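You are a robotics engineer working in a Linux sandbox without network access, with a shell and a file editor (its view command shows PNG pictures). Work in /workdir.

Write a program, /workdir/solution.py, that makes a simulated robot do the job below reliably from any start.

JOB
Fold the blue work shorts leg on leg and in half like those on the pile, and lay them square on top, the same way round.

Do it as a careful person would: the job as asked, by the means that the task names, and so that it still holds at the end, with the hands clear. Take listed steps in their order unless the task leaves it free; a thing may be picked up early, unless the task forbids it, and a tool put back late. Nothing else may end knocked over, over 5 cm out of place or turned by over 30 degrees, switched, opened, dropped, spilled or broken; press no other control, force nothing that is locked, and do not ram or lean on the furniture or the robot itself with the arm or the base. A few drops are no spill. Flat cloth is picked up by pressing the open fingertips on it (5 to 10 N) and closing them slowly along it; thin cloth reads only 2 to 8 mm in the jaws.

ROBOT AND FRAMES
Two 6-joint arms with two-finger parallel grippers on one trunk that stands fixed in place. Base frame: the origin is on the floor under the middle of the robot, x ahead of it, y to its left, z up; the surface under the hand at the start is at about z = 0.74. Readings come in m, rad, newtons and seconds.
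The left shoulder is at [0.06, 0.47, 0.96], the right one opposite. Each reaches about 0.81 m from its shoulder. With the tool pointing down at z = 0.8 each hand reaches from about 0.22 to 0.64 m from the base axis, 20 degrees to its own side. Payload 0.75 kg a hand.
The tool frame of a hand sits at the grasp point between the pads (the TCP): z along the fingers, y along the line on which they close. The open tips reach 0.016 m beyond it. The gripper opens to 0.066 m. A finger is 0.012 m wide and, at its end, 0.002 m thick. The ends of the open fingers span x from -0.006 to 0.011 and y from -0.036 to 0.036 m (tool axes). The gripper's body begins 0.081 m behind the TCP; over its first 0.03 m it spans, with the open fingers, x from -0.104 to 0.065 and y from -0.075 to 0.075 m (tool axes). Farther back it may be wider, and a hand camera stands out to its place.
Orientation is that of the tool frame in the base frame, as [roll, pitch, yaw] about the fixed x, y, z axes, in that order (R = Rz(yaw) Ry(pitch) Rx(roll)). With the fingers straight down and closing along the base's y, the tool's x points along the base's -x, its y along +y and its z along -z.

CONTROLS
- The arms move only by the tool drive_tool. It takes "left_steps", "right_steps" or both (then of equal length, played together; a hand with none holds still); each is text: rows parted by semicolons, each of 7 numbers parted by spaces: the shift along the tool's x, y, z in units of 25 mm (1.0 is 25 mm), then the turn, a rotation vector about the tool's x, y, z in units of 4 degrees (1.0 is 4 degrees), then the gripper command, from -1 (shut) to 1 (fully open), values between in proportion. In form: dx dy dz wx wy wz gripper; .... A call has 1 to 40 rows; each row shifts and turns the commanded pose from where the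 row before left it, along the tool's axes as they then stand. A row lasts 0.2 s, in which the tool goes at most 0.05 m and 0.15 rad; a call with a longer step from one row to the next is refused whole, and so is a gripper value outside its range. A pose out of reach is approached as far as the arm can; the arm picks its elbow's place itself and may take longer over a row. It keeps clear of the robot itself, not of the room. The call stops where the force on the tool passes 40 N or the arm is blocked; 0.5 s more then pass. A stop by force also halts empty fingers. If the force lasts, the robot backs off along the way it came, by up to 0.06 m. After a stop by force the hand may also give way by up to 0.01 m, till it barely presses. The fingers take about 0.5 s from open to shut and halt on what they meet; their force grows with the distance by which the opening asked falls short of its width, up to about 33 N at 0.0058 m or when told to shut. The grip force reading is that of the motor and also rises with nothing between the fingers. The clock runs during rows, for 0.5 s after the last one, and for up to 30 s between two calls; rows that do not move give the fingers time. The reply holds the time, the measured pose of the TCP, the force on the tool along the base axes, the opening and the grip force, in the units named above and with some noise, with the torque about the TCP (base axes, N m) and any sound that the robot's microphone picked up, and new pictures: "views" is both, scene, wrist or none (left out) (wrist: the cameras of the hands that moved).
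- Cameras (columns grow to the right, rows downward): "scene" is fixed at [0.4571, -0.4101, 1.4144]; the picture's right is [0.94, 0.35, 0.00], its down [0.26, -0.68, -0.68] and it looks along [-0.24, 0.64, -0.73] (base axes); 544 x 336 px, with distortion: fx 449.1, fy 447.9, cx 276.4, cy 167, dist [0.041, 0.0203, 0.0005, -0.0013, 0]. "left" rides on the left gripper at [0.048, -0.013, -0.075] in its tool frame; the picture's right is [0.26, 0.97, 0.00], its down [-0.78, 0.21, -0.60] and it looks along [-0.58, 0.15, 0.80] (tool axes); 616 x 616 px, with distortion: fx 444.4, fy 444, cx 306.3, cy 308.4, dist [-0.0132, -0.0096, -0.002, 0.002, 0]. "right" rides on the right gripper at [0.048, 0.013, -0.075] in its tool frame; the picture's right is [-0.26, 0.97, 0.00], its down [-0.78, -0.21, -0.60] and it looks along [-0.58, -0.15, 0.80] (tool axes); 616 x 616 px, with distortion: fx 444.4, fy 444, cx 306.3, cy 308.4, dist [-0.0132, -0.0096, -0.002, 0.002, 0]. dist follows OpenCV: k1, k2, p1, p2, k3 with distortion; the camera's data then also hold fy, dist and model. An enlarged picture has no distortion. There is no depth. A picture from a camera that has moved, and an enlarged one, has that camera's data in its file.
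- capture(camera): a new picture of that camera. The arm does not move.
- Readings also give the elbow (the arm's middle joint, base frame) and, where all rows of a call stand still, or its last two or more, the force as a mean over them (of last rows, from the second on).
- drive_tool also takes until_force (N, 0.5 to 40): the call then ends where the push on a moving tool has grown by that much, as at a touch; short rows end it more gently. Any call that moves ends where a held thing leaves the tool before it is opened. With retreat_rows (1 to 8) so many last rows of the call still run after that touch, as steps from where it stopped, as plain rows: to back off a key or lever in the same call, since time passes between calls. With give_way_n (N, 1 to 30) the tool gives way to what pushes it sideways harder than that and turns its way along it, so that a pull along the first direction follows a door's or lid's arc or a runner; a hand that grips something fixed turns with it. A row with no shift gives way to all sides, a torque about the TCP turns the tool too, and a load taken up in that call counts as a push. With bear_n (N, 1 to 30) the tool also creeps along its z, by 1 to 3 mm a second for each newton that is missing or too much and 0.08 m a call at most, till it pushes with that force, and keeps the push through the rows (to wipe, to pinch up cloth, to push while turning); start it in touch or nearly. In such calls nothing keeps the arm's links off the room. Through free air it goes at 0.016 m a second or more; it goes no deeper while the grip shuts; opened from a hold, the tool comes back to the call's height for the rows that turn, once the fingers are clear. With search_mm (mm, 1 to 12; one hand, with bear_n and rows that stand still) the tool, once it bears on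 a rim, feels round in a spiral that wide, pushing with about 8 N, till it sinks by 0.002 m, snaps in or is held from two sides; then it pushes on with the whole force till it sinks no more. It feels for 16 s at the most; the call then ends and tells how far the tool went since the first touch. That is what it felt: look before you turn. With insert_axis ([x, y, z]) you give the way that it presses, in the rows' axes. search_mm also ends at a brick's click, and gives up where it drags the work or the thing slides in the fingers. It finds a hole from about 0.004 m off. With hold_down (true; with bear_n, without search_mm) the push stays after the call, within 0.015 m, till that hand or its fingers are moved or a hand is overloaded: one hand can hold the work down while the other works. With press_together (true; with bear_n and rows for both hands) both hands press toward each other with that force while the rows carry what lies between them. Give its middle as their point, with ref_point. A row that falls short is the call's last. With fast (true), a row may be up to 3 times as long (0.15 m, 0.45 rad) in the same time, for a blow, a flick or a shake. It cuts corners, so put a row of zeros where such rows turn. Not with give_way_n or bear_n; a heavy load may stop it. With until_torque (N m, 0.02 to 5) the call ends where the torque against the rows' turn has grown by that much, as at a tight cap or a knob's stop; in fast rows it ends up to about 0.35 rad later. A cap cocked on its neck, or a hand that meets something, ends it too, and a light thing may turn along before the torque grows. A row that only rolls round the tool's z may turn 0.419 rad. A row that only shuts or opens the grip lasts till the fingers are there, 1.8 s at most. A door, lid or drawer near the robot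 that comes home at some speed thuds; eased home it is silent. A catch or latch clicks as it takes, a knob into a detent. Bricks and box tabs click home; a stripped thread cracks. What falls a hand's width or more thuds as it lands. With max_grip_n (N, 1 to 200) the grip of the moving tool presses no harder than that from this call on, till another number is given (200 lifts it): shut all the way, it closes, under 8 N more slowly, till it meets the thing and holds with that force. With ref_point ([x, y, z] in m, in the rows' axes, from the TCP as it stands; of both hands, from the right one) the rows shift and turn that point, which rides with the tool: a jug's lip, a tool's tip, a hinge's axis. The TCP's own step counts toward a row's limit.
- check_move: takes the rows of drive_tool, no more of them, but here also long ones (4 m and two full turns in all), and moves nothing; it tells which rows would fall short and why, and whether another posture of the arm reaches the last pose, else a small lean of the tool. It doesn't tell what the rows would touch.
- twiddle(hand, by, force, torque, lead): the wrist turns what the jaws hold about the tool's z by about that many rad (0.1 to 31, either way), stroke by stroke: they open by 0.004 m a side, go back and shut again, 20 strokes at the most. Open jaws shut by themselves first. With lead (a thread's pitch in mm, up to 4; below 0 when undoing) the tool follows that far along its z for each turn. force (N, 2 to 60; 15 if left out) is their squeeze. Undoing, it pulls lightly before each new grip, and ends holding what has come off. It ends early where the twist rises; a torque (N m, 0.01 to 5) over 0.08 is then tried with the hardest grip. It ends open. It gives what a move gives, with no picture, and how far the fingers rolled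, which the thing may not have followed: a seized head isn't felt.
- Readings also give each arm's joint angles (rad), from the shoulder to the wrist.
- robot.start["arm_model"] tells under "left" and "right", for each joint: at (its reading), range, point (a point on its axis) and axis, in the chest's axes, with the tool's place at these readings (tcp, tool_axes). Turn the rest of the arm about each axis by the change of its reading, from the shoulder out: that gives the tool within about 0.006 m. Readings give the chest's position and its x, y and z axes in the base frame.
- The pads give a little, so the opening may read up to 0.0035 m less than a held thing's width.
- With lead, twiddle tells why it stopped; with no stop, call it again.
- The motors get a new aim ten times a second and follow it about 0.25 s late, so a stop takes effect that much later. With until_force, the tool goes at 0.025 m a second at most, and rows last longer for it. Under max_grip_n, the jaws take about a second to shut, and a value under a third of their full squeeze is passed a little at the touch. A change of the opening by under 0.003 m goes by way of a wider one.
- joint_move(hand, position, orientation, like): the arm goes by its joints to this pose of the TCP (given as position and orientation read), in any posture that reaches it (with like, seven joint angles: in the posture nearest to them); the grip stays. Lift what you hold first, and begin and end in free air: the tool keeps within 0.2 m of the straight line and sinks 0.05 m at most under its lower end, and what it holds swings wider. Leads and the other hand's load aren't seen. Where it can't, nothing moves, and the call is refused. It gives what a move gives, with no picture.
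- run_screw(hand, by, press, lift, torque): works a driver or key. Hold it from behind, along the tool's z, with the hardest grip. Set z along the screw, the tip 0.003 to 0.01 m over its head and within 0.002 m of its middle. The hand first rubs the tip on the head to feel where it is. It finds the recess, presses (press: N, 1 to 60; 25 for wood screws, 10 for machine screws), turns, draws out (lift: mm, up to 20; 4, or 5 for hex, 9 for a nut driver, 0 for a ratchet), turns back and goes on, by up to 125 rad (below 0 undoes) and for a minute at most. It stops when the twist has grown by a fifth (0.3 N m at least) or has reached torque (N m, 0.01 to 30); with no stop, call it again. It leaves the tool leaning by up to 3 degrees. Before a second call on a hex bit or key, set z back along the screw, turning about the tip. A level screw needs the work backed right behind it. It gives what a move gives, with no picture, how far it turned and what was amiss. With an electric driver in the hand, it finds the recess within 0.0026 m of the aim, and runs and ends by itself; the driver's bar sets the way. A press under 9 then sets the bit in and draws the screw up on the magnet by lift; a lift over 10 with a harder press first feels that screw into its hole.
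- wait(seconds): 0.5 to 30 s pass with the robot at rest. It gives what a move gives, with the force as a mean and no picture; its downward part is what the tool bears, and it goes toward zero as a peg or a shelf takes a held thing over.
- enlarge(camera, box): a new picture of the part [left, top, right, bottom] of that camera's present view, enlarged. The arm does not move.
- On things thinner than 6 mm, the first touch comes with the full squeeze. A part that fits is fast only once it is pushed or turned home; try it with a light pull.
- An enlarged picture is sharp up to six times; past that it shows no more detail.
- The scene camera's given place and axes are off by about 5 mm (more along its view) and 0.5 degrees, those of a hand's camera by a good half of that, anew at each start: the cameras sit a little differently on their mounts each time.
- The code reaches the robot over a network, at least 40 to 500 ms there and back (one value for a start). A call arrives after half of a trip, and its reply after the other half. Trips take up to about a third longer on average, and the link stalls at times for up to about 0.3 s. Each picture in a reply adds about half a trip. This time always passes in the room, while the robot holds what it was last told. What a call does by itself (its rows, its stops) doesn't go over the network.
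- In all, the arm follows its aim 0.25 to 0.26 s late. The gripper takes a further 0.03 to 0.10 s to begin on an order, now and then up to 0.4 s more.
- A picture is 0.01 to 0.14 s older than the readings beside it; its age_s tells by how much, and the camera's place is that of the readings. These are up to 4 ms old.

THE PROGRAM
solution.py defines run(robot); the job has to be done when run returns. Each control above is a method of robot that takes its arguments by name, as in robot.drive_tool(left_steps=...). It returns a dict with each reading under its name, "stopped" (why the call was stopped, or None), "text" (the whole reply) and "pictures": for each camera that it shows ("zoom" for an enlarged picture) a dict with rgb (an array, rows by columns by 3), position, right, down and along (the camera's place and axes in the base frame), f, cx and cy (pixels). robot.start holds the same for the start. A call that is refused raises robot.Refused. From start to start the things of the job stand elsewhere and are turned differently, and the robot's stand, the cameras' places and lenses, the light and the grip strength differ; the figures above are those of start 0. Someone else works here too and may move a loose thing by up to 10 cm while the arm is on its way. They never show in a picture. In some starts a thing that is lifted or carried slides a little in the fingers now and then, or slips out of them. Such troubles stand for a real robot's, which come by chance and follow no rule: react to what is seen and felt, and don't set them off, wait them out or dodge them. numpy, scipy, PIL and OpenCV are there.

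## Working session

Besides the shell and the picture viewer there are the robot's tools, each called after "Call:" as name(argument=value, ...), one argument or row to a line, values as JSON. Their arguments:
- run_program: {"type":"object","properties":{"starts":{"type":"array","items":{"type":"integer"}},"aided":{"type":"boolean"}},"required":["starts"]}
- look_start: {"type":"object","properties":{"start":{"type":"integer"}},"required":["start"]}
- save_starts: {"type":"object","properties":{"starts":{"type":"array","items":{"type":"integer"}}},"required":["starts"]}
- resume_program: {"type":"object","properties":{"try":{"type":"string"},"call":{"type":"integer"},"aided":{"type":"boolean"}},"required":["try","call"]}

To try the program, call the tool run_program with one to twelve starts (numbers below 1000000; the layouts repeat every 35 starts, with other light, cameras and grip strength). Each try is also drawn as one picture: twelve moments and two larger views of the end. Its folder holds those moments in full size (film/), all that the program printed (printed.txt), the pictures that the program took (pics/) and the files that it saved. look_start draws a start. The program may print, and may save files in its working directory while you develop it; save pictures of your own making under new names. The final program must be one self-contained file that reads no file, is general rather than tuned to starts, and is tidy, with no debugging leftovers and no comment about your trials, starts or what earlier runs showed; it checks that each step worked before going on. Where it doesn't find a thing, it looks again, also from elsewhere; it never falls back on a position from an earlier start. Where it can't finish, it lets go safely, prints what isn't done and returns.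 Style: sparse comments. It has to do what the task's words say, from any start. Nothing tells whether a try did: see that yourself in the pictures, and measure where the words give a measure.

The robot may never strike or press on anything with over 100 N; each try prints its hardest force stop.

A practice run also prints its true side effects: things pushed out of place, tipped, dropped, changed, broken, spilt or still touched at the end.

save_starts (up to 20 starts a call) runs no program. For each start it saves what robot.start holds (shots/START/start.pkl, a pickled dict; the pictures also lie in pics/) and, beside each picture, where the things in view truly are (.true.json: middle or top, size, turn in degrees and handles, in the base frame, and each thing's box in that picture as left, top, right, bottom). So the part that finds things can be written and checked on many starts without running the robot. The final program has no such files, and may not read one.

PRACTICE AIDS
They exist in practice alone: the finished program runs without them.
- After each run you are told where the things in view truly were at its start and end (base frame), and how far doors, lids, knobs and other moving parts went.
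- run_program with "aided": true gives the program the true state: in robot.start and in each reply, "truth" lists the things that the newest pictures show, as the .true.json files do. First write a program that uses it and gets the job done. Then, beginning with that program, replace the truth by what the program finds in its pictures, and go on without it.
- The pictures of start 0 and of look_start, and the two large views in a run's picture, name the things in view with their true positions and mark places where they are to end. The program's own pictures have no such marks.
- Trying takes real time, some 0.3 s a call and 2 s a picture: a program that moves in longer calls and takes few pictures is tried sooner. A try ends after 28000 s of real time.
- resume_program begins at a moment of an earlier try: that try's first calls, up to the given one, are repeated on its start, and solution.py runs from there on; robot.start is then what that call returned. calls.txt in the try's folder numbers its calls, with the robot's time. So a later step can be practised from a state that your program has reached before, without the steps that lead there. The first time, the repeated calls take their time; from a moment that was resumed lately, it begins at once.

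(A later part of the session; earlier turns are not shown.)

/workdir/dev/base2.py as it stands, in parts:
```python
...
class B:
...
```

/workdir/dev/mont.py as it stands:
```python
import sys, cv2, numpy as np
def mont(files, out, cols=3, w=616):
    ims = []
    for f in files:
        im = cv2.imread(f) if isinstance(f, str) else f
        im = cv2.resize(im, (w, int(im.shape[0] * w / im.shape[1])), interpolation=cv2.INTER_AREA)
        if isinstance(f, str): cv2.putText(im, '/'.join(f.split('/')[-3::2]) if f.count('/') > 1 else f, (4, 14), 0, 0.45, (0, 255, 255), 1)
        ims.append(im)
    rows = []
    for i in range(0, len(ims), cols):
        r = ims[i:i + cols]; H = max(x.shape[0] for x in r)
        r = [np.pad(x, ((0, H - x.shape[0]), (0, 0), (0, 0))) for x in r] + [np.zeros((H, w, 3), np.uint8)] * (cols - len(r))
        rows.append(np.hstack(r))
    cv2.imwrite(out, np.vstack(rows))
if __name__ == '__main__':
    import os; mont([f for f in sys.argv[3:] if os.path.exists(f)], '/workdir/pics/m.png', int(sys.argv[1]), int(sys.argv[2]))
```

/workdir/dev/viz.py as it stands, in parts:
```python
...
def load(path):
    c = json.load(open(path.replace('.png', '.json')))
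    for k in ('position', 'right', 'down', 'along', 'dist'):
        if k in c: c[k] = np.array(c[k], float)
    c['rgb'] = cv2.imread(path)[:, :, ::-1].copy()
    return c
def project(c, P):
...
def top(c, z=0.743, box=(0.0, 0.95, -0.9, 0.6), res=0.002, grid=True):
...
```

View /workdir/runs/010_start24/film.png

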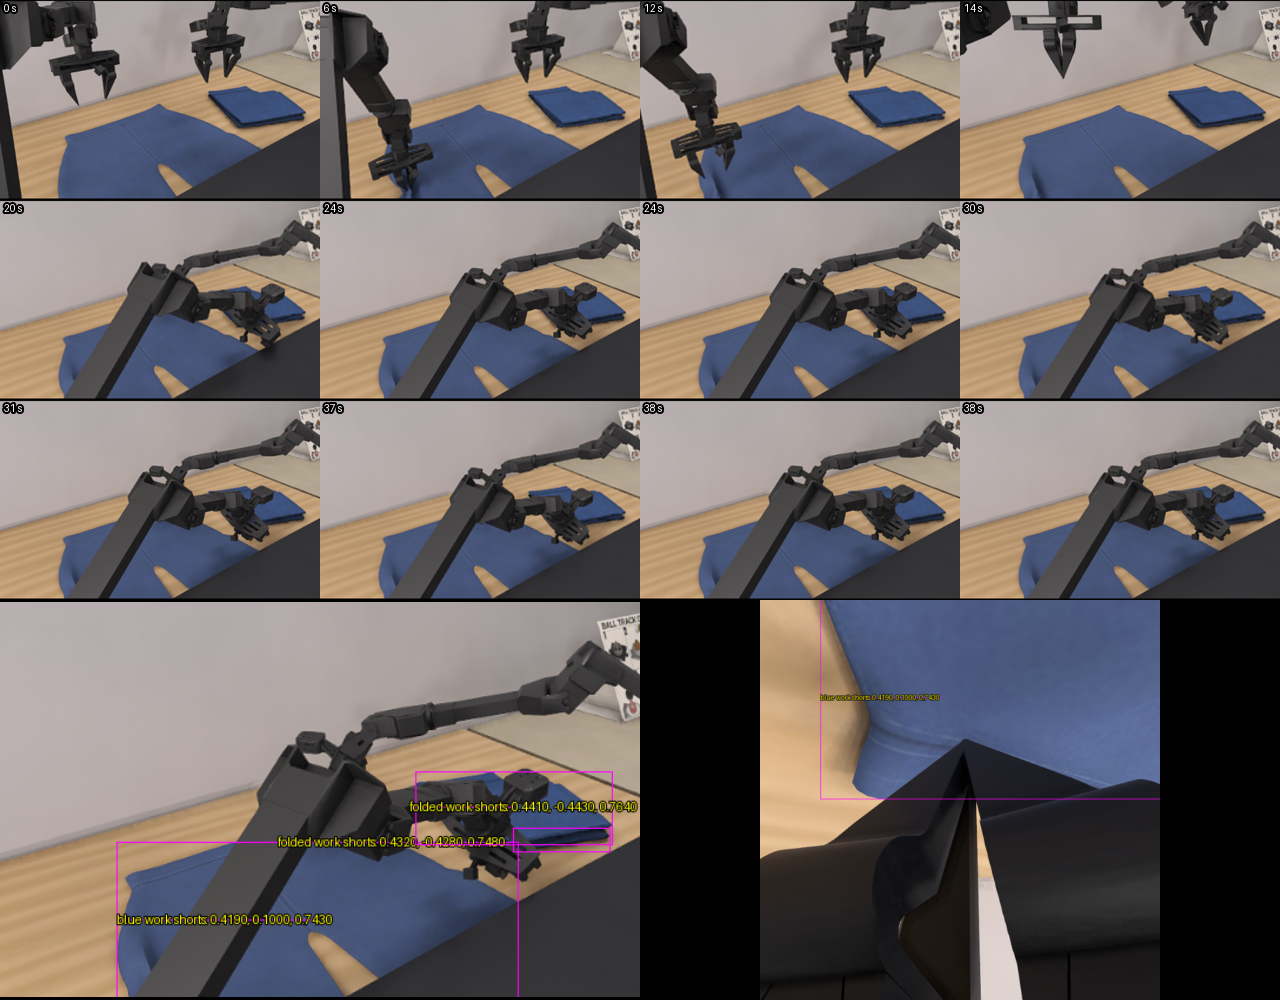

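```bash
cd /workdir; cat > /tmp/pile.py <<'E'
import sys; sys.path.insert(0,'/workdir/dev')
from viz import *
ims=[]
for s in (11,20,24,26,31):
    c=load(f'/workdir/shots/{s}/pics/000_scene.png'); t=json.load(open(f'/workdir/shots/{s}/pics/000_scene.true.json'))['things']
    p=[x for x in t if x['name'].startswith('folded')]; p=max(p,key=lambda x:x['centre'][2]); print(s,p)
    x,y=p['centre'][:2]
    ims.append(top(c,0.772,(x-0.22,x+0.22,y-0.25,y+0.25),0.001))
mont(ims,'/workdir/pics/m.png',3,500)
E
python3 /tmp/pile.py
```

```text
11 {'name': 'folded work shorts', 'centre': [0.35, -0.556, 0.764], 'size': [0.317, 0.278, 0.016], 'yaw': -87.0, 'tilt': 0, 'foot_top_z': [0.756, 0.772], 'box': [78, 93, 226, 181]}
20 {'name': 'folded work shorts', 'centre': [0.353, -0.455, 0.764], 'size': [0.317, 0.278, 0.016], 'yaw': -92.0, 'tilt': 0, 'foot_top_z': [0.756, 0.772], 'box': [1, 44, 153, 181]}
24 {'name': 'folded work shorts', 'centre': [0.441, -0.443, 0.764], 'size': [0.317, 0.278, 0.016], 'yaw': -107.0, 'tilt': 0, 'foot_top_z': [0.756, 0.772], 'box': [353, 144, 520, 209]}Traceback (most recent call last):
  File "/tmp/pile.py", line 6, in <module>
    p=[x for x in t if x['name'].startswith('folded')]; p=max(p,key=lambda x:x['centre'][2]); print(s,p)
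                                                          ~~~^^^^^^^^^^^^^^^^^^^^^^^^^^^^^^^
ValueError: max() iterable argument is empty
```

View /workdir/pics/m.png

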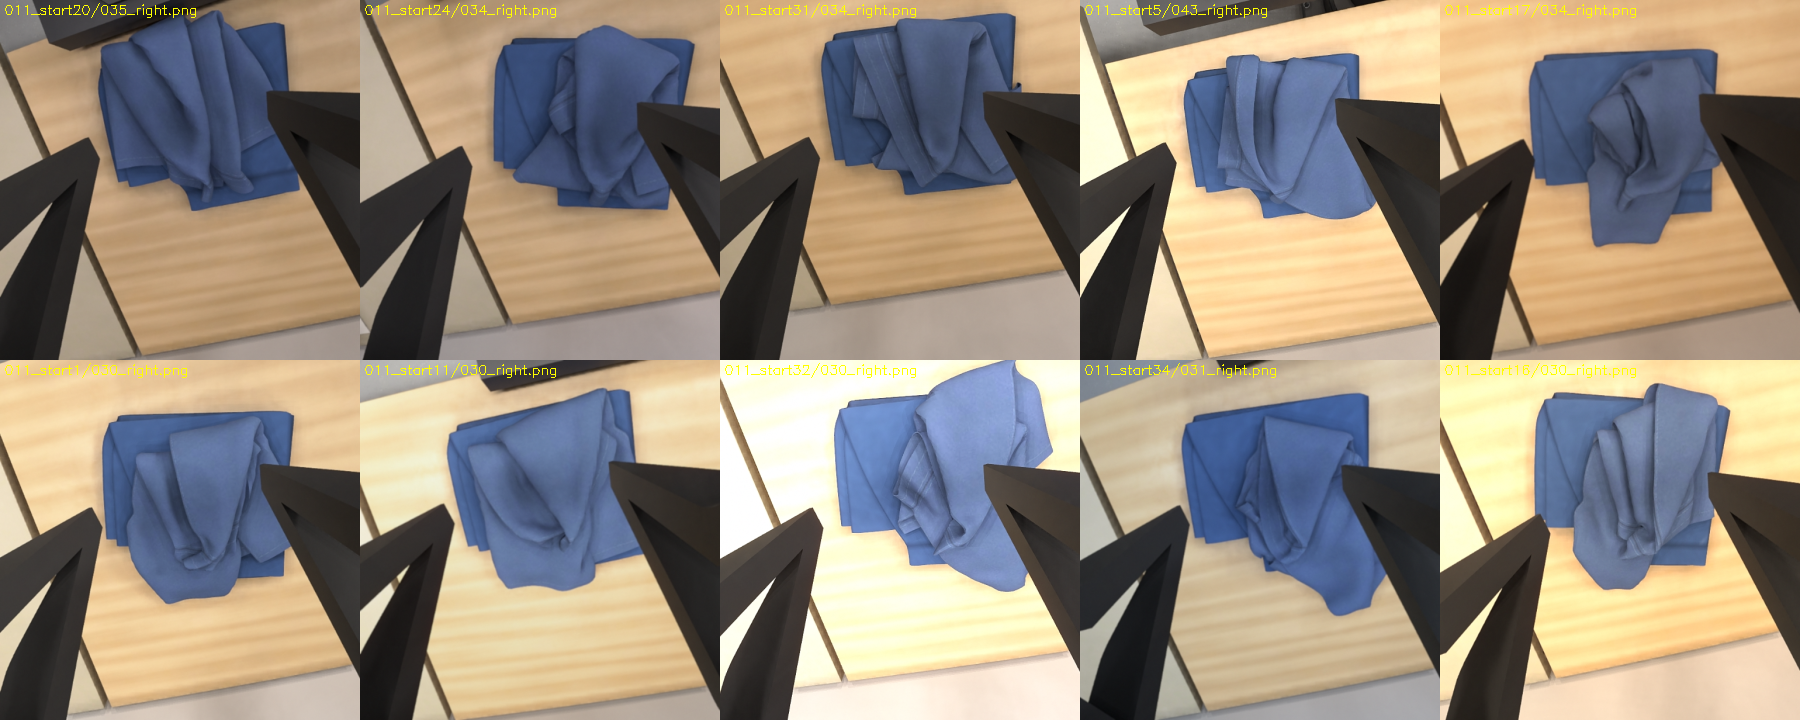

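View /workdir/runs/010_start11/film.png

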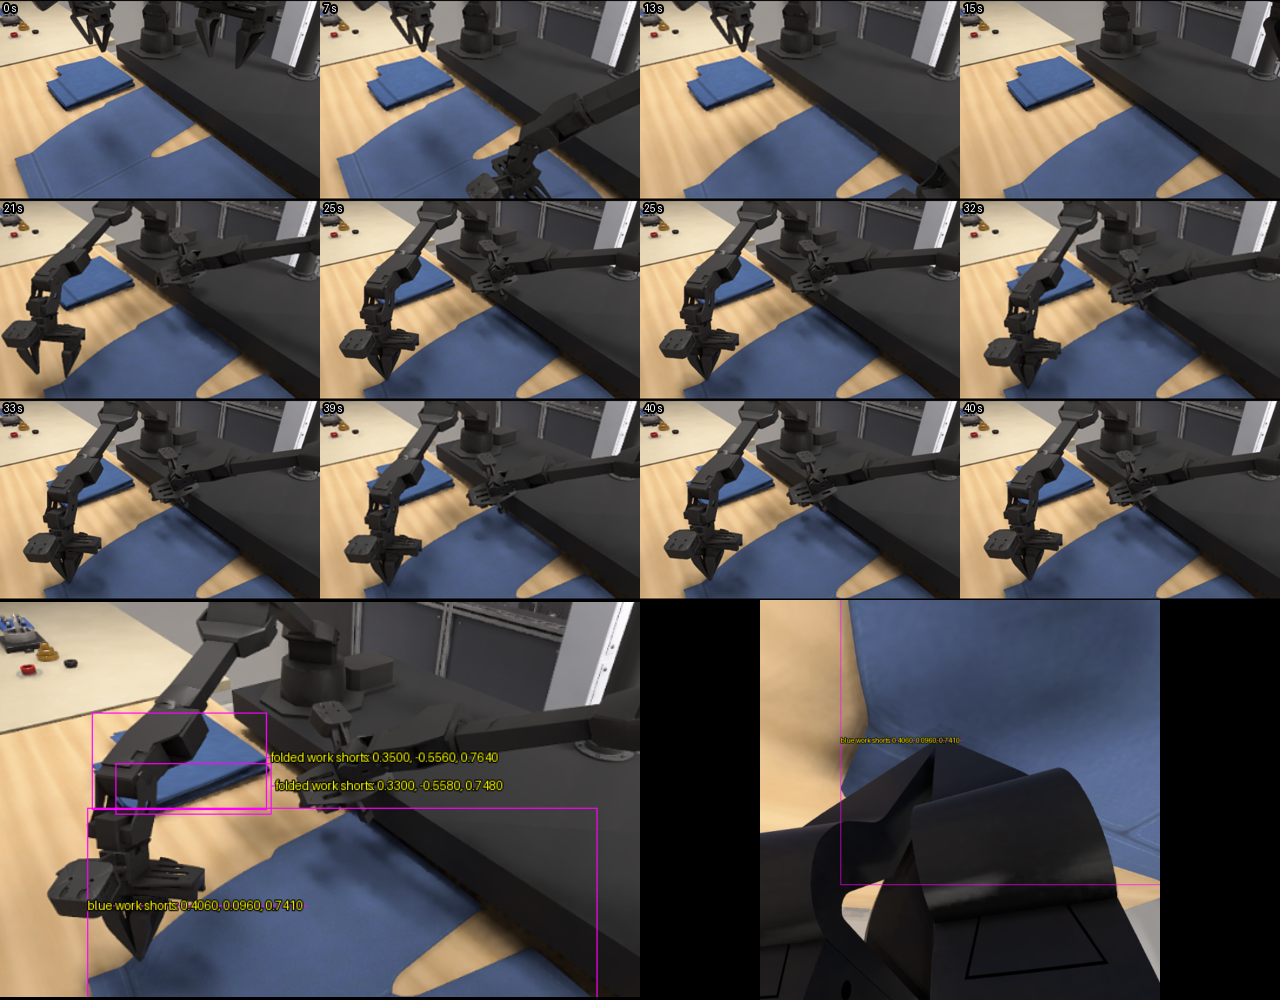

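View /workdir/runs/010_start31/film.png

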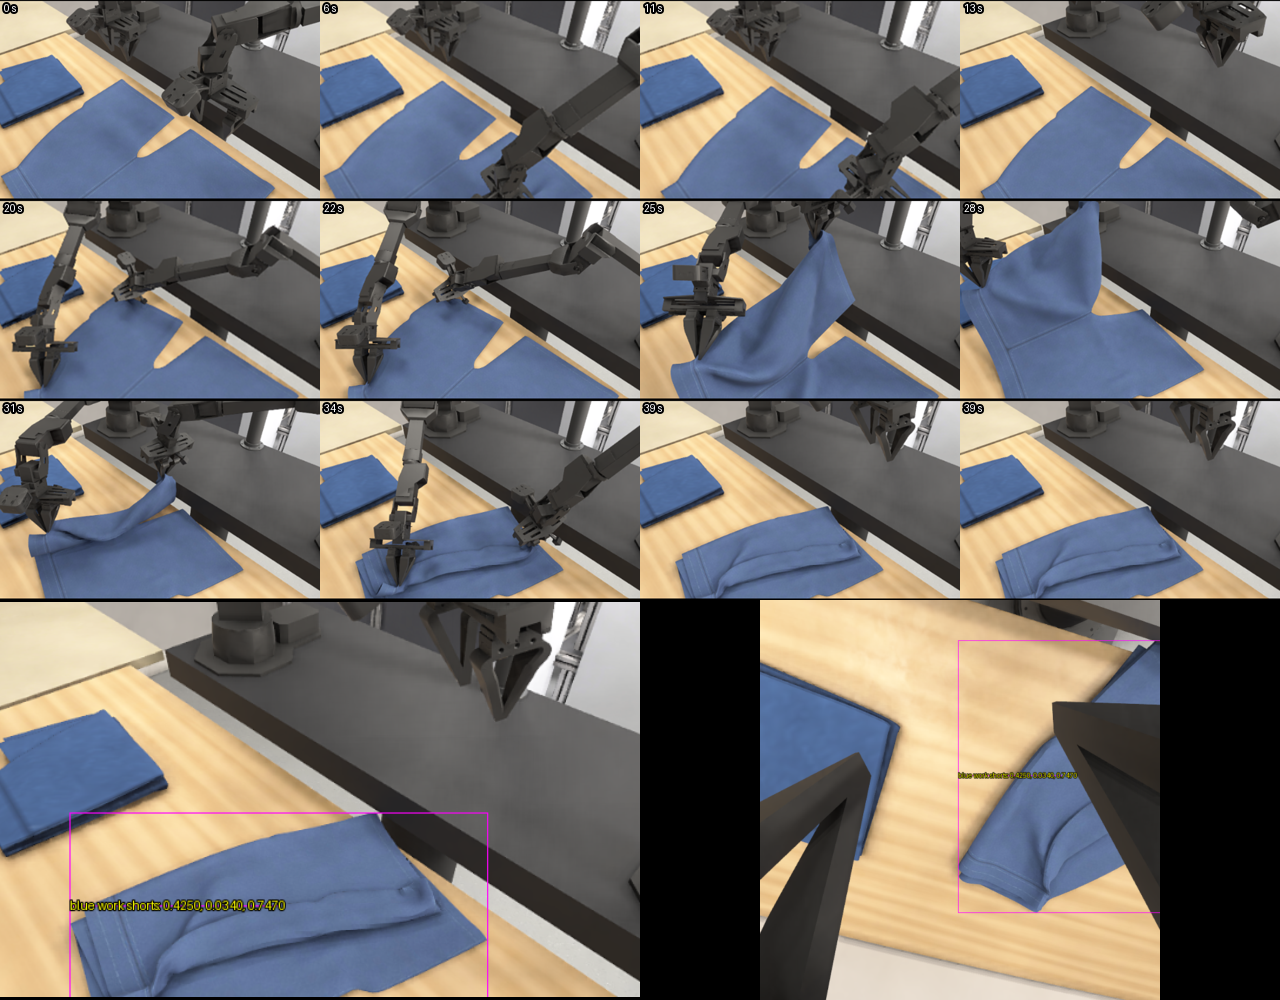

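```bash
cd /workdir; cat > /tmp/pile.py <<'E'
import sys; sys.path.insert(0,'/workdir/dev')
from viz import *
ims=[]
for s in range(35):
    c=load(f'/workdir/shots/{s}/pics/000_scene.png'); t=json.load(open(f'/workdir/shots/{s}/pics/000_scene.true.json'))['things']
    p=[x for x in t if x['name'].startswith('folded')]
    if not p: continue
    p=max(p,key=lambda x:x['centre'][2]); b=p['box']
    if b[0]<0 or b[1]<0 or b[2]>544 or b[3]>336: continue
    print(s,p['centre'],p['yaw'],b,c['position'])
    x,y=p['centre'][:2]; a=np.radians(p['yaw']+90)
    U,V=np.meshgrid(np.arange(0.2,-0.2,-0.0008),np.arange(0.22,-0.22,-0.0008),indexing='ij')
    P=np.stack([x+U*np.cos(a)-V*np.sin(a),y+U*np.sin(a)+V*np.cos(a),U*0+0.770],-1)
    u,v=project(c,P); im=cv2.remap(c['rgb'][:,:,::-1],u.astype('f4'),v.astype('f4'),cv2.INTER_CUBIC)
    for q in np.arange(-0.15,0.16,0.05):
        im[int((0.2-q)/0.0008),::6]=(0,255,0); im[::6,int((0.22-q)/0.0008)]=(0,255,0)
    ims.append(im)
mont(ims[:6],'/workdir/pics/m.png',3,550)
E
python3 /tmp/pile.py
```

```text
Traceback (most recent call last):
  File "/tmp/pile.py", line 8, in <module>
    p=max(p,key=lambda x:x['centre'][2]); b=p['box']
                                            ~^^^^^^^
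KeyError: 'box'
```

View /workdir/pics/m.png

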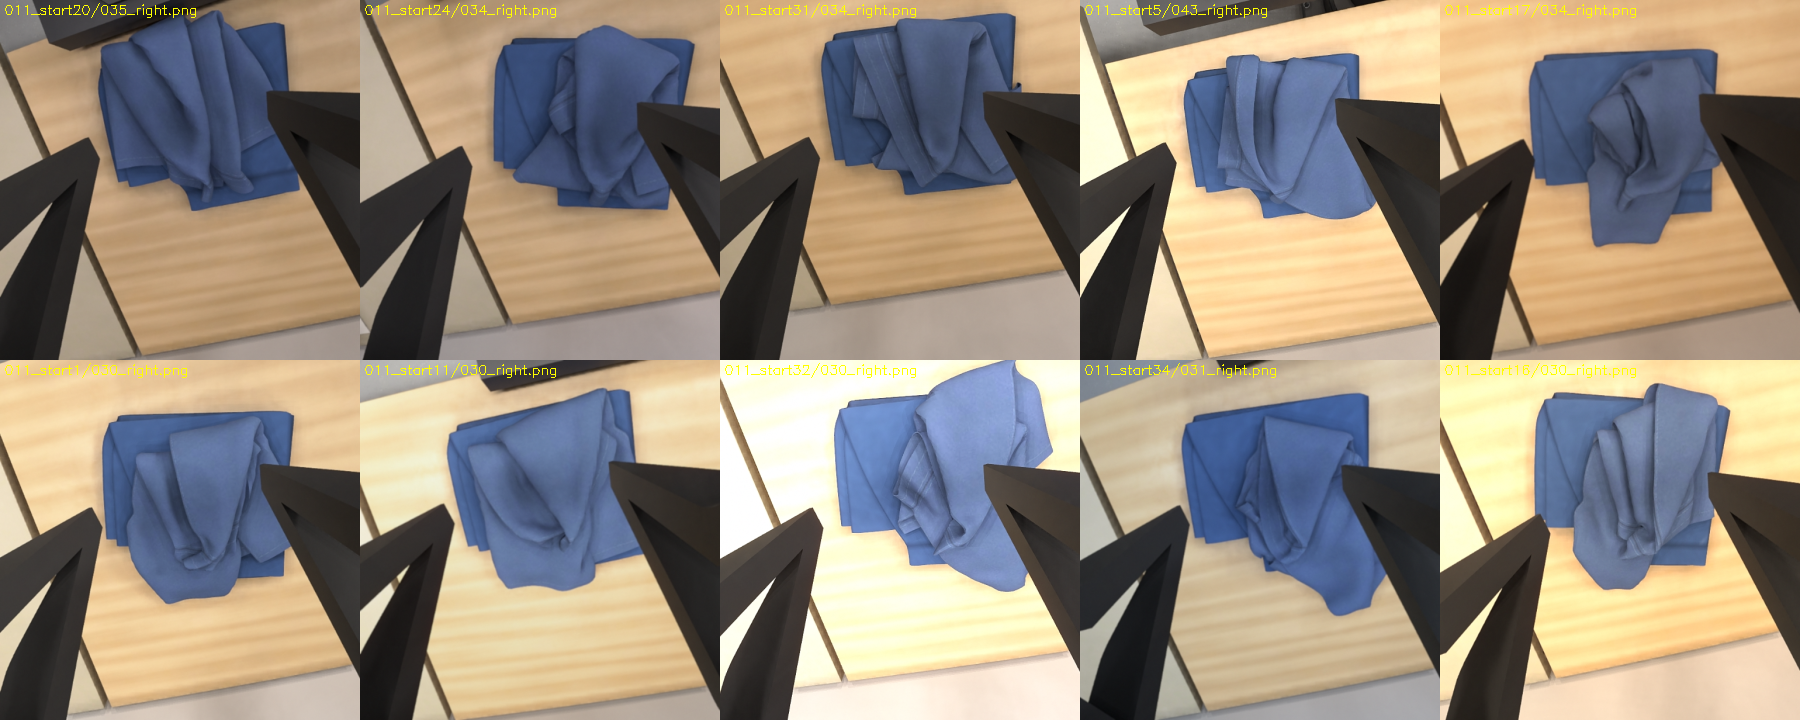

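```bash
cd /workdir; sed -i "s/b=p\['box'\]/b=p.get('box',[-1]*4)/" /tmp/pile.py; python3 /tmp/pile.py
```

```text
11 [0.35, -0.556, 0.764] -87.0 [78, 93, 226, 181] [0.6462 0.3581 1.2606]
16 [0.448, -0.563, 0.764] -105.0 [271, 97, 418, 162] [8.0000e-04 3.9290e-01 1.3604e+00]
20 [0.353, -0.455, 0.764] -92.0 [1, 44, 153, 181] [0.5886 0.3317 1.4563]
24 [0.441, -0.443, 0.764] -107.0 [353, 144, 520, 209] [-0.1415  0.4162  1.2916]
```

View /workdir/pics/m.png

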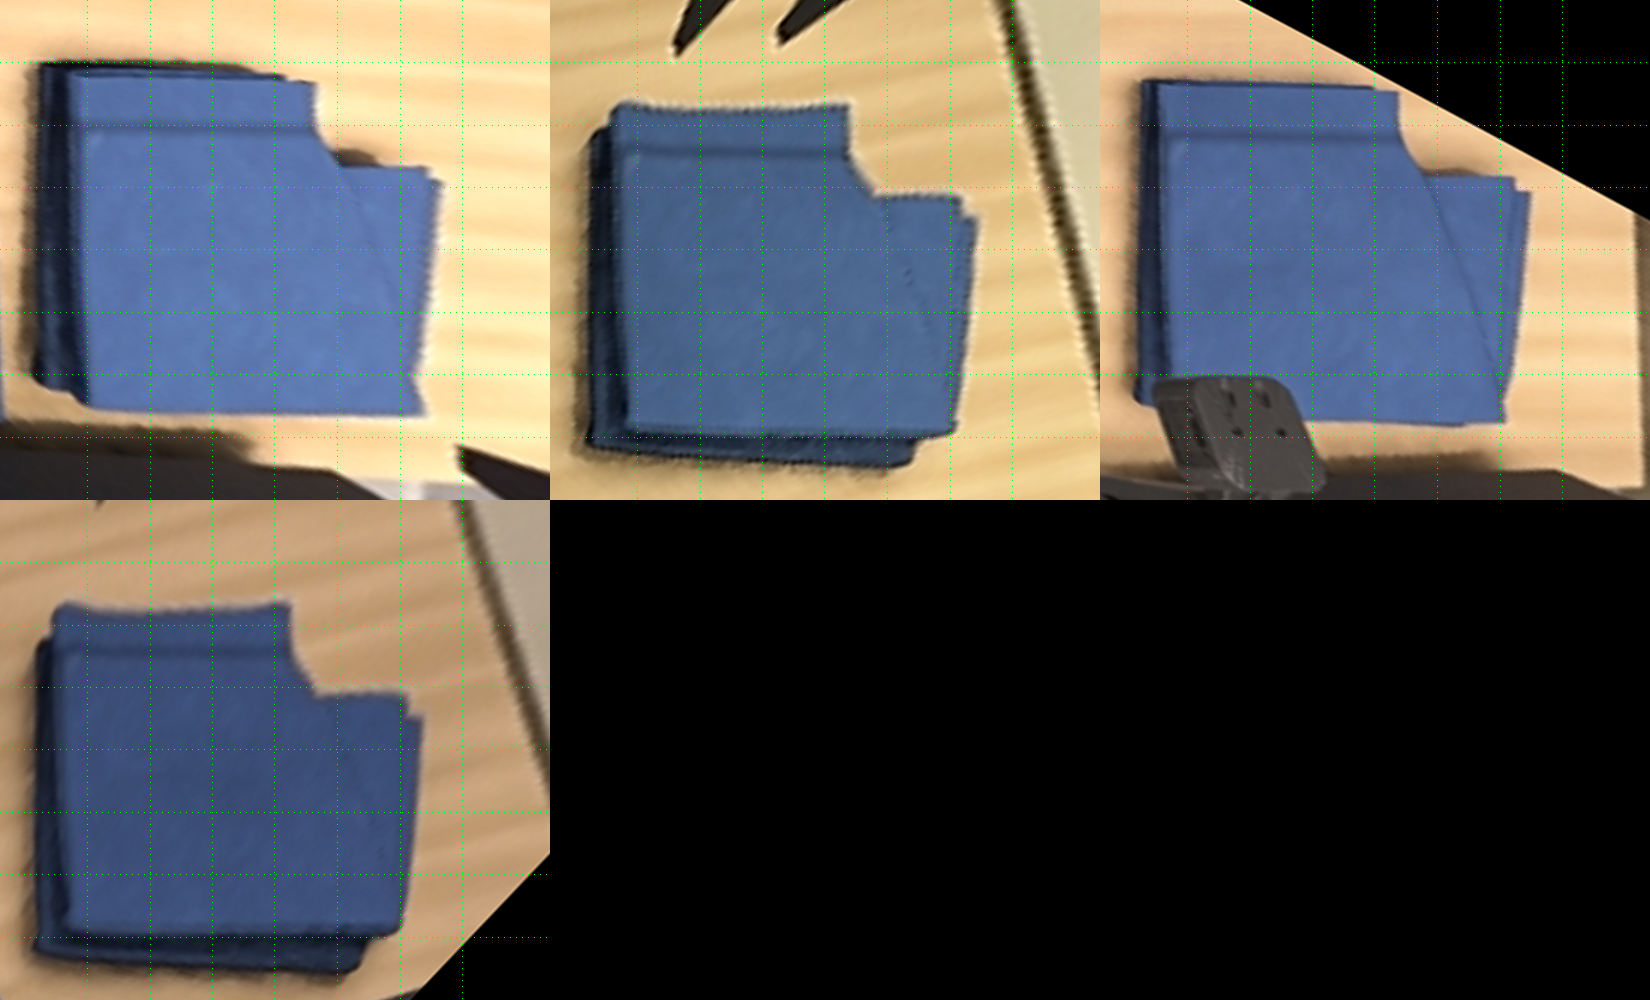

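```bash
cd /workdir; cat > /tmp/flat.py <<'E'
import sys; sys.path.insert(0,'/workdir/dev')
from viz import *
ims=[]; best=[]
for s in range(35):
    c=load(f'/workdir/shots/{s}/pics/000_scene.png'); t=json.load(open(f'/workdir/shots/{s}/pics/000_scene.true.json'))['things']
    p=[x for x in t if 'corners' in x]
    if not p: continue
    C=np.array(p[0]['corners']); m=(C[:,:2].max(0)+C[:,:2].min(0))/2
    U,V=np.meshgrid(np.arange(0.28,-0.28,-0.001),np.arange(0.36,-0.36,-0.001),indexing='ij')
    u,v=project(c,np.stack([m[0]+U,m[1]+V,U*0+0.744],-1)); im=cv2.remap(c['rgb'][:,:,::-1],u.astype('f4'),v.astype('f4'),cv2.INTER_CUBIC)
    f=im.astype(float); blue=(f[...,0]>f[...,2]*1.25)&(f[...,0]>60)
    for q in np.arange(-0.25,0.26,0.05): im[int(round((0.28-q)/0.001)),::6]=(0,255,0)
    for q in np.arange(-0.35,0.36,0.05): im[::6,int(round((0.36-q)/0.001))]=(0,255,0)
    best.append((blue.sum(),s,im,m))
best.sort(key=lambda x:-x[0]); print([(b[1],b[3]) for b in best[:4]])
mont([b[2] for b in best[:4]],'/workdir/pics/m.png',2,720)
E
python3 /tmp/flat.py
```

```text
[(12, array([0.47, 0.04])), (21, array([ 0.42, -0.01])), (17, array([ 0.42, -0.01])), (19, array([0.433, 0.044]))]
```

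View /workdir/pics/m.png

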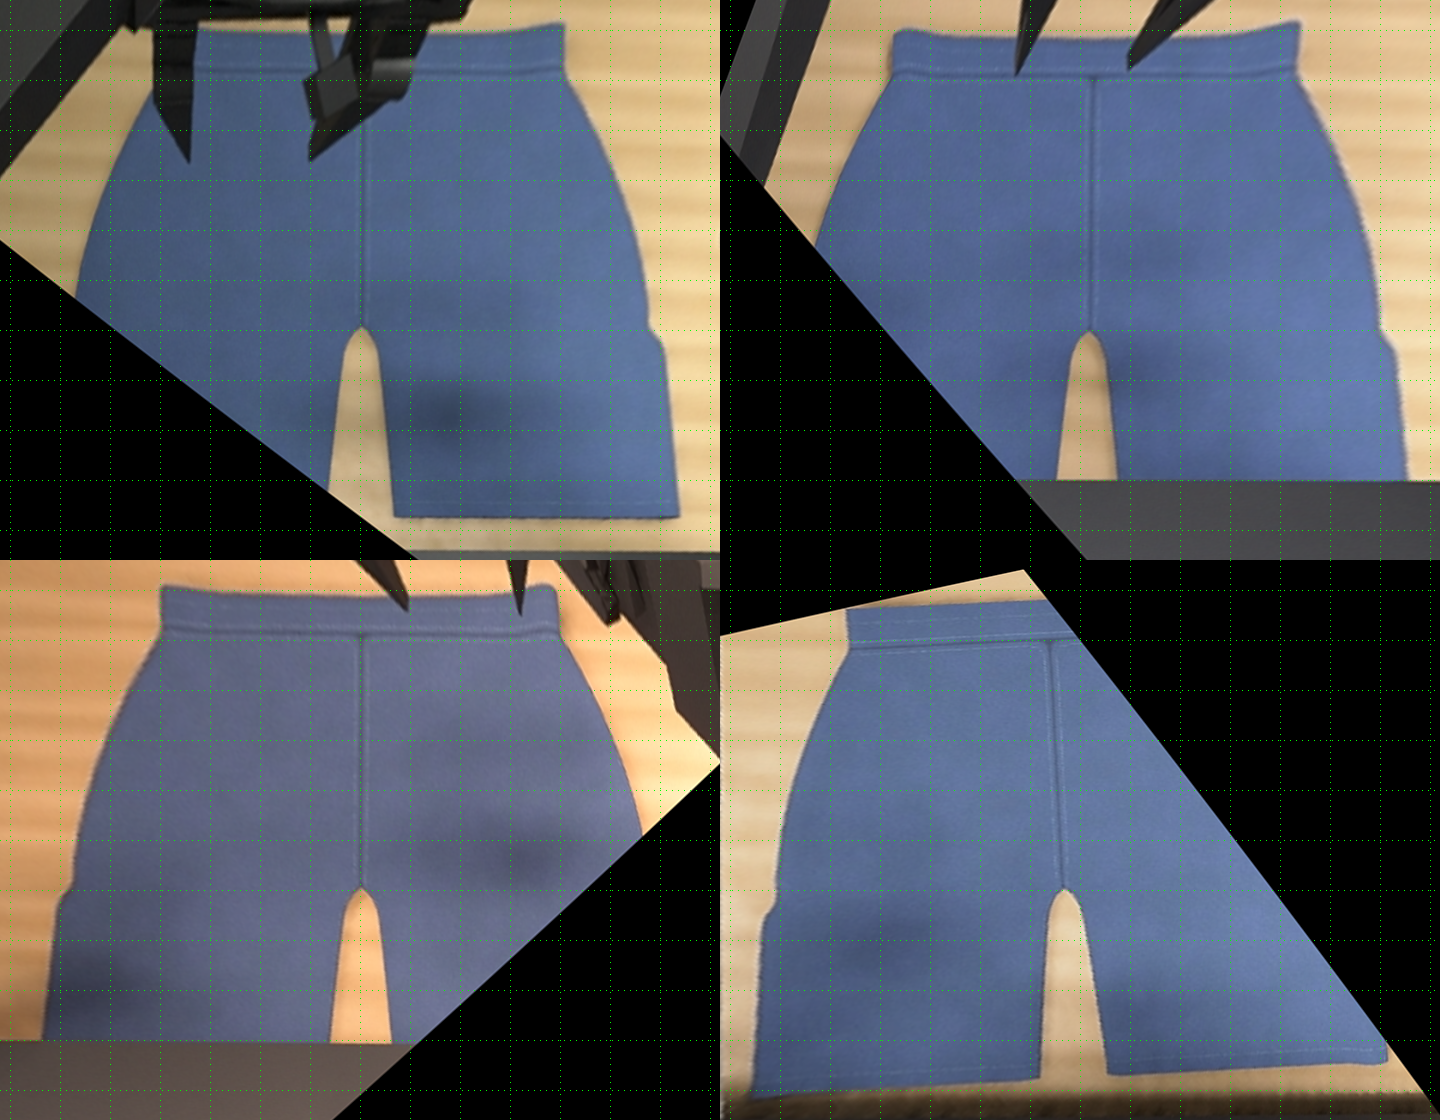

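```bash
cd /workdir; cat > /tmp/plat.py <<'E'
import sys; sys.path.insert(0,'/workdir/dev')
from viz import *
L=[]
for s in range(35):
    c=load(f'/workdir/shots/{s}/pics/000_scene.png')
    xs=np.arange(0.4,0.0,-0.001); r=[]
    for y in np.arange(-0.3,0.3,0.02):
        u,v=project(c,np.stack([xs,xs*0+y,xs*0+0.744],-1))
        ok=(u>1)&(u<542)&(v>1)&(v<334)
        if ok.sum()<30: continue
        f=c['rgb'][np.clip(v,0,335).astype(int),np.clip(u,0,543).astype(int)].astype(float)
        grey=(f.max(1)-f.min(1)<0.22*f.max(1))&(f.max(1)<120)&ok
        col=~grey&ok
        idx=[i for i in range(5,len(xs)-25) if grey[i:i+25].all() and col[i-5:i].sum()>=4]
        if idx: r.append(xs[idx[-1]])
    if len(r)>6:
        L.append((c['position'][0],c['position'][2],np.median(r))); print(s,np.round(L[-1],3),len(r),round(np.std(r),3),end=' | ')
L=np.array(L); B=L[L[:,0]<0.1]
A=np.stack([np.ones(len(B)),-(B[:,0]-B[:,2])/(B[:,1]-0.744)],1); print('\n',np.linalg.lstsq(A,B[:,2],rcond=None)[0]+[0,0.744])
E
python3 /tmp/plat.py
```

```text
0 [0.457 1.414 0.191] 24 0.059 | 1 [0.05  1.399 0.187] 15 0.001 | 2 [0.714 1.429 0.152] 30 0.022 | 3 [0.66 1.44 0.15] 30 0.028 | 4 [0.593 1.357 0.155] 30 0.043 | 5 [0.76  1.374 0.155] 27 0.017 | 6 [0.651 1.449 0.157] 27 0.054 | 7 [0.737 1.383 0.142] 30 0.014 | 8 [0.571 1.463 0.168] 27 0.067 | 9 [0.605 1.451 0.162] 30 0.068 | 10 [0.711 1.392 0.152] 28 0.038 | 11 [0.646 1.261 0.156] 28 0.001 | 12 [0.036 1.46  0.196] 13 0.001 | 13 [-0.123  1.285  0.233] 16 0.002 | 14 [0.719 1.263 0.148] 30 0.051 | 15 [0.592 1.308 0.156] 28 0.065 | 16 [1.00e-03 1.36e+00 2.03e-01] 16 0.001 | 17 [-0.044  1.388  0.219] 15 0.003 | 18 [0.723 1.407 0.148] 24 0.048 | 19 [0.616 1.342 0.156] 29 0.012 | 20 [0.589 1.456 0.156] 29 0.061 | 21 [-0.048  1.306  0.216] 17 0.001 | 22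 [0.662 1.266 0.146] 25 0.033 | 23 [0.053 1.428 0.184] 15 0.001 | 24 [-0.142  1.292  0.236] 20 0.001 | 25 [0.417 1.338 0.163] 25 0.025 | 26 [0.483 1.436 0.161] 23 0.039 | 27 [0.735 1.357 0.192] 26 0.028 | 28 [0.689 1.371 0.156] 30 0.001 | 29 [0.629 1.295 0.165] 28 0.035 | 30 [0.706 1.409 0.175] 27 0.047 | 31 [0.688 1.361 0.138] 26 0.064 | 32 [0.016 1.417 0.197] 15 0.001 | 33 [0.347 1.23  0.168] 22 0.001 | 34 [-0.027  1.454  0.197] 16 0.001 | 
 [0.16941898 0.843288  ]
```

```bash
cd /workdir; cat dev/e5.py | head -60; python3 - <<'E'
import pickle
L=pickle.load(open('/workdir/runs/008_start0/log.pkl','rb'))
print(len(L), [l[0] for l in L]); r=L[1][1]; print(r.keys()); print({k:(v if k!='rgb' else len(v)) for k,v in r['pictures']['left'].items()} if 'pictures' in r else None)
s=pickle.load(open('/workdir/shots/0/start.pkl','rb')); print(s.keys()); print(s['arm_model']['right']); print({k:(v if k!='rgb' else v.shape) for k,v in s['pictures']['left'].items()})
E
```

```text
def run(robot):
    b = B(robot); t0 = time.time(); me = which(robot); b.truth(robot.start); b.note(robot.start, 'start')
    b.truth = lambda rep: None
    try: exp(b, me)
    finally:
        print('real', time.time() - t0)
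        for _, rep, _ in b.log:
            for p in rep.get('pictures', {}).values(): p['rgb'] = cv2.imencode('.png', p['rgb'])[1]
        b.save()
def exp(b, me):
    xc, yc = (b.C[0][0] + b.C[1][0]) / 2, (b.C[0][1] + b.C[3][1]) / 2
    poses = [(0.36, 0.2, 1.08, -0.7, -0.25), (0.33, 0.3, 1.05, -1.4, 0.0), (0.3, 0.15, 1.0, 0.0, -0.1), (0.5, 0.15, 1.02, 0.0, -0.35), (0.6, 0.2, 0.98, -1.2, 0.0), (0.6, 0.2, 0.95, -2.0, 0.1),
             (0.45, 0.2, 0.92, -1.57, 0.0), (0.28, 0.28, 0.92, -0.8, 0.1), (0.3, 0.14, 0.92, -0.5, 0.3), (0.35, 0.12, 0.95, 0.5, -0.1), (0.5, 0.18, 0.9, -0.5, -0.1)]
    for x, y, z, a, t in poses:
        g = {}
        for h, s in (('left', 1), ('right', -1)):
            p = [x, s * y, z]; g[h] = [(p, lean(h, p, ori(s * a, t), 0.1))]
        b.go(g, step=0.048, views='wrist', tag='cal', hold=1)
    rng = np.random.default_rng(me)
    for k, (u, v, a) in enumerate([(-0.12, 0.2, -1.57), (0.13, 0.15, -1.2), (-0.05, 0.2, -0.8), (0.1, 0.16, -0.4), (-0.1, 0.2, -1.2)]):
        force = (7, 10, 14)[(k + me) % 3]; spots = {}
        for h, s in (('left', 1), ('right', -1)):
            xy = (xc + u, yc + s * v); R = pinch_ori(h, xy, s * a, rng.choice([0, 0.3]))
            spots[h] = (xy, R)
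        z = TABLE
        b.go({h: [([*xy, z + 0.12], R)] for h, (xy, R) in spots.items()}, grips={h: 1 for h in spots}, step=0.048, views='wrist', tag='cal')
        b.go({h: [([*xy, z + 0.012], R), ([*xy, z - 0.002], R)] for h, (xy, R) in spots.items()}, step=0.04, tag='hover')
        print('TORQUE free', b.last['left_torque'], b.last['right_torque'])
        b.play({h: [b.cmd[h]] * 2 for h in spots}, tag='press', bear_n=force, views='wrist'); b.show('press')
        print('TORQUE press', b.last['left_torque'], b.last['right_torque'])
        G = list(np.linspace(1, -1, 9)[1:]) + [-1]
        b.play({h: [b.cmd[h]] * len(G) for h in spots}, {h: G for h in spots}, tag='pinch', bear_n=force); b.show('pinch')
        print('RESULT', me, k, force, b.last['left_width'], b.last['right_width'])
        b.play({h: [b.cmd[h]] * 2 for h in spots}, {h: [0.5] * 2 for h in spots}, tag='open')
        b.go({h: [(b.tip(h) + [0, 0, 0.1], R)] for h, (xy, R) in spots.items()}, step=0.045, tag='up', grips={h: 1 for h in spots})
        for h in spots:
            p, R = b.cmd[h]; d = (b.pose(h)[0][2] + 0.008 - p[2]) / R[2, 2]
            b.cmd[h] = (p + d * R[:, 2], R); print('   crept', h, round(d, 4))
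42 ['start', 'cal', 'cal', 'cal', 'cal', 'cal', 'cal', 'cal', 'cal', 'cal', 'cal', 'cal', 'cal', 'hover', 'press', 'pinch', 'open', 'up', 'cal', 'hover', 'press', 'pinch', 'open', 'up', 'cal', 'hover', 'press', 'pinch', 'open', 'up', 'cal', 'hover', 'press', 'pinch', 'open', 'up', 'cal', 'hover', 'press', 'pinch', 'open', 'up']
dict_keys(['stopped', 'text', 'time_s', 'left_position', 'left_orientation', 'left_force', 'left_torque', 'left_width', 'left_grip_force', 'left_joint angles', 'left_elbow', 'right_position', 'right_orientation', 'right_force', 'right_torque', 'right_width', 'right_grip_force', 'right_joint angles', 'right_elbow', "left joints allow a turn about the tool's z of", "right joints allow a turn about the tool's z of", 'chest position', 'chest axes', 'truth', 'pictures'])
{'position': array([0.3308, 0.2069, 1.1808]), 'right': array([0.435 , 0.8987, 0.0557]), 'down': array([ 0.8181, -0.4203,  0.3926]), 'along': array([ 0.3763, -0.1252, -0.918 ]), 'f': 444.4, 'cx': 306.3, 'cy': 308.4, 'fy': 444.0, 'dist': array([-0.0132, -0.0096, -0.002 ,  0.002 ,  0.    ]), 'model': 'radial', 'age_s': 0.029, 'rgb': 395238}
dict_keys(['stopped', 'text', 'time_s', 'left_position', 'left_orientation', 'left_force', 'left_torque', 'left_width', 'left_grip_force', 'left_joint angles', 'left_elbow', 'right_position', 'right_orientation', 'right_force', 'right_torque', 'right_width', 'right_grip_force', 'right_joint angles', 'right_elbow', 'chest position', 'chest axes', 'pictures', 'arm_model'])
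{'at': [0.8779, 0.13456, 0.0, 1.46363, -0.00017, 1.55352, 0.87458], 'range': [[-3.05433, 3.05433], [-1.81514, 1.22173], [0.0, 0.0], [0.03491, 3.10669], [-3.05433, 3.05433], [-1.8326, 2.19911], [-3.05433, 3.05433]], 'point': [[0.06, -0.47, -0.048], [0.06, -0.47, 0.0], [0.06, -0.47, 0.0], [0.1234, -0.3936, 0.2893], [0.2511, -0.2398, 0.2838], [0.315, -0.1629, 0.2811], [0.3143, -0.1637, 0.1763]], 'axis': [[0.0, 0.0, 1.0], [-0.7694, 0.6387, 0.0], [0.0, 0.0, 0.0], [-0.7694, 0.6387, 0.0], [0.6385, 0.7691, -0.0274], [-0.7694, 0.6387, -0.0002], [-0.0063, -0.008, -0.9999]], 'slides': [False, False, False, False, False, False, False], 'tcp': [0.3138, -0.1645, 0.0813], 'tool_axes': [[-1.0, -0.0025, 0.0055], [-0.0025, 1.0, -0.008], [-0.0055, -0.008, -1.0]]}
{'position': array([0.2768, 0.1274, 1.1077]), 'right': array([-0.2544,  0.967 ,  0.012 ]), 'down': array([0.7793, 0.1977, 0.5946]), 'along': array([ 0.5727,  0.1606, -0.8039]), 'f': 444.4, 'cx': 306.3, 'cy': 308.4, 'fy': 444.0, 'dist': array([-0.0132, -0.0096, -0.002 ,  0.002 ,  0.    ]), 'model': 'radial', 'age_s': 0.038, 'rgb': (616, 616, 3)}
```

```bash
cd /workdir; cat > dev/see0.py <<'E'
import numpy as np, cv2
from scipy.optimize import least_squares
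from scipy.spatial.transform import Rotation as Rot
HALF = np.array([(0.24, 0.0), (0.24, 0.198), (0.197, 0.200), (0.15, 0.227), (0.10, 0.252), (0.05, 0.269), (0.0, 0.281), (-0.052, 0.288), (-0.07, 0.301), (-0.24, 0.317), (-0.24, 0.032), (-0.075, 0.017), (-0.05, 0.0)])
FLAT = np.vstack([HALF, HALF[-2:0:-1] * [1, -1]])
def classes(rgb):
    f = cv2.GaussianBlur(rgb.astype('f4'), (0, 0), 1.0) + 4
    hue = np.log(f[..., 2] / f[..., 0])
    return hue, f
def masks(rgb):
    hue, f = classes(rgb)
    cloth = (hue > 0.25) & (f[..., 2] > 55)
    wood = (hue < -0.06) & (f[..., 0] > 105)
    k = np.ones((3, 3), 'u1')
    return [cv2.morphologyEx(m.astype('u1'), cv2.MORPH_OPEN, k, iterations=2) for m in (cloth, wood)]
def edges(rgb):
    cloth, wood = masks(rgb)
    dc, dw = [cv2.distanceTransform(1 - m, cv2.DIST_L2, 3) for m in (cloth, wood)]
    own = (dc <= dw).astype('u1')
    e = (own > cv2.erode(own, np.ones((3, 3), 'u1'))) & (dc + dw < 6)
    v, u = np.nonzero(e)
    return np.stack([u, v], 1).astype(float)
def rays(c, px):
    K = np.array([[c['f'], 0, c['cx']], [0, c.get('fy', c['f']), c['cy']], [0, 0, 1]])
    n = cv2.undistortPoints(px.reshape(-1, 1, 2), K, np.array(c.get('dist', np.zeros(5)), float)).reshape(-1, 2)
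    return n[:, :1] * c['right'] + n[:, 1:] * c['down'] + c['along']
def hit(o, d, z): return (o + d * ((z - o[2]) / np.minimum(d[:, 2], -1e-3))[:, None])[:, :2]
def gap(P, poly):
    A = poly; D = np.roll(poly, -1, 0) - A
    t = np.clip(((P[:, None] - A) * D).sum(2) / (D * D).sum(1), 0, 1)
    E = P[:, None] - A - t[..., None] * D; d = np.hypot(E[..., 0], E[..., 1]); i = d.argmin(1); r = np.arange(len(P))
    return d[r, i] * np.sign(E[r, i, 0] * D[i, 1] - E[r, i, 1] * D[i, 0])
E
cat > /tmp/seg.py <<'E'
import sys,pickle; sys.path.insert(0,'/workdir/dev')
from see0 import *; from mont import mont
ims=[]
for k,s in enumerate((0,10,13,16,17,2,21,22,3,4)):
    L=pickle.load(open(f'/workdir/runs/008_start{s}/log.pkl','rb'))
    for i,h in ((1+k,'left'),(1+(k+3)%11,'right')):
        c=L[i][1]['pictures'][h]; rgb=cv2.imdecode(c['rgb'],1); im=rgb[:,:,::-1].copy()
        cl,wo=masks(rgb); im[(cl==0)&(wo==0)]//=2; im[(cl==0)&(wo==0),1]+=60
        for u,v in edges(rgb).astype(int): cv2.circle(im,(u,v),1,(0,0,255),-1)
        ims.append(im)
mont(ims,'/workdir/pics/m.png',5,340)
E
python3 /tmp/seg.py
```

```text
(no output)
```

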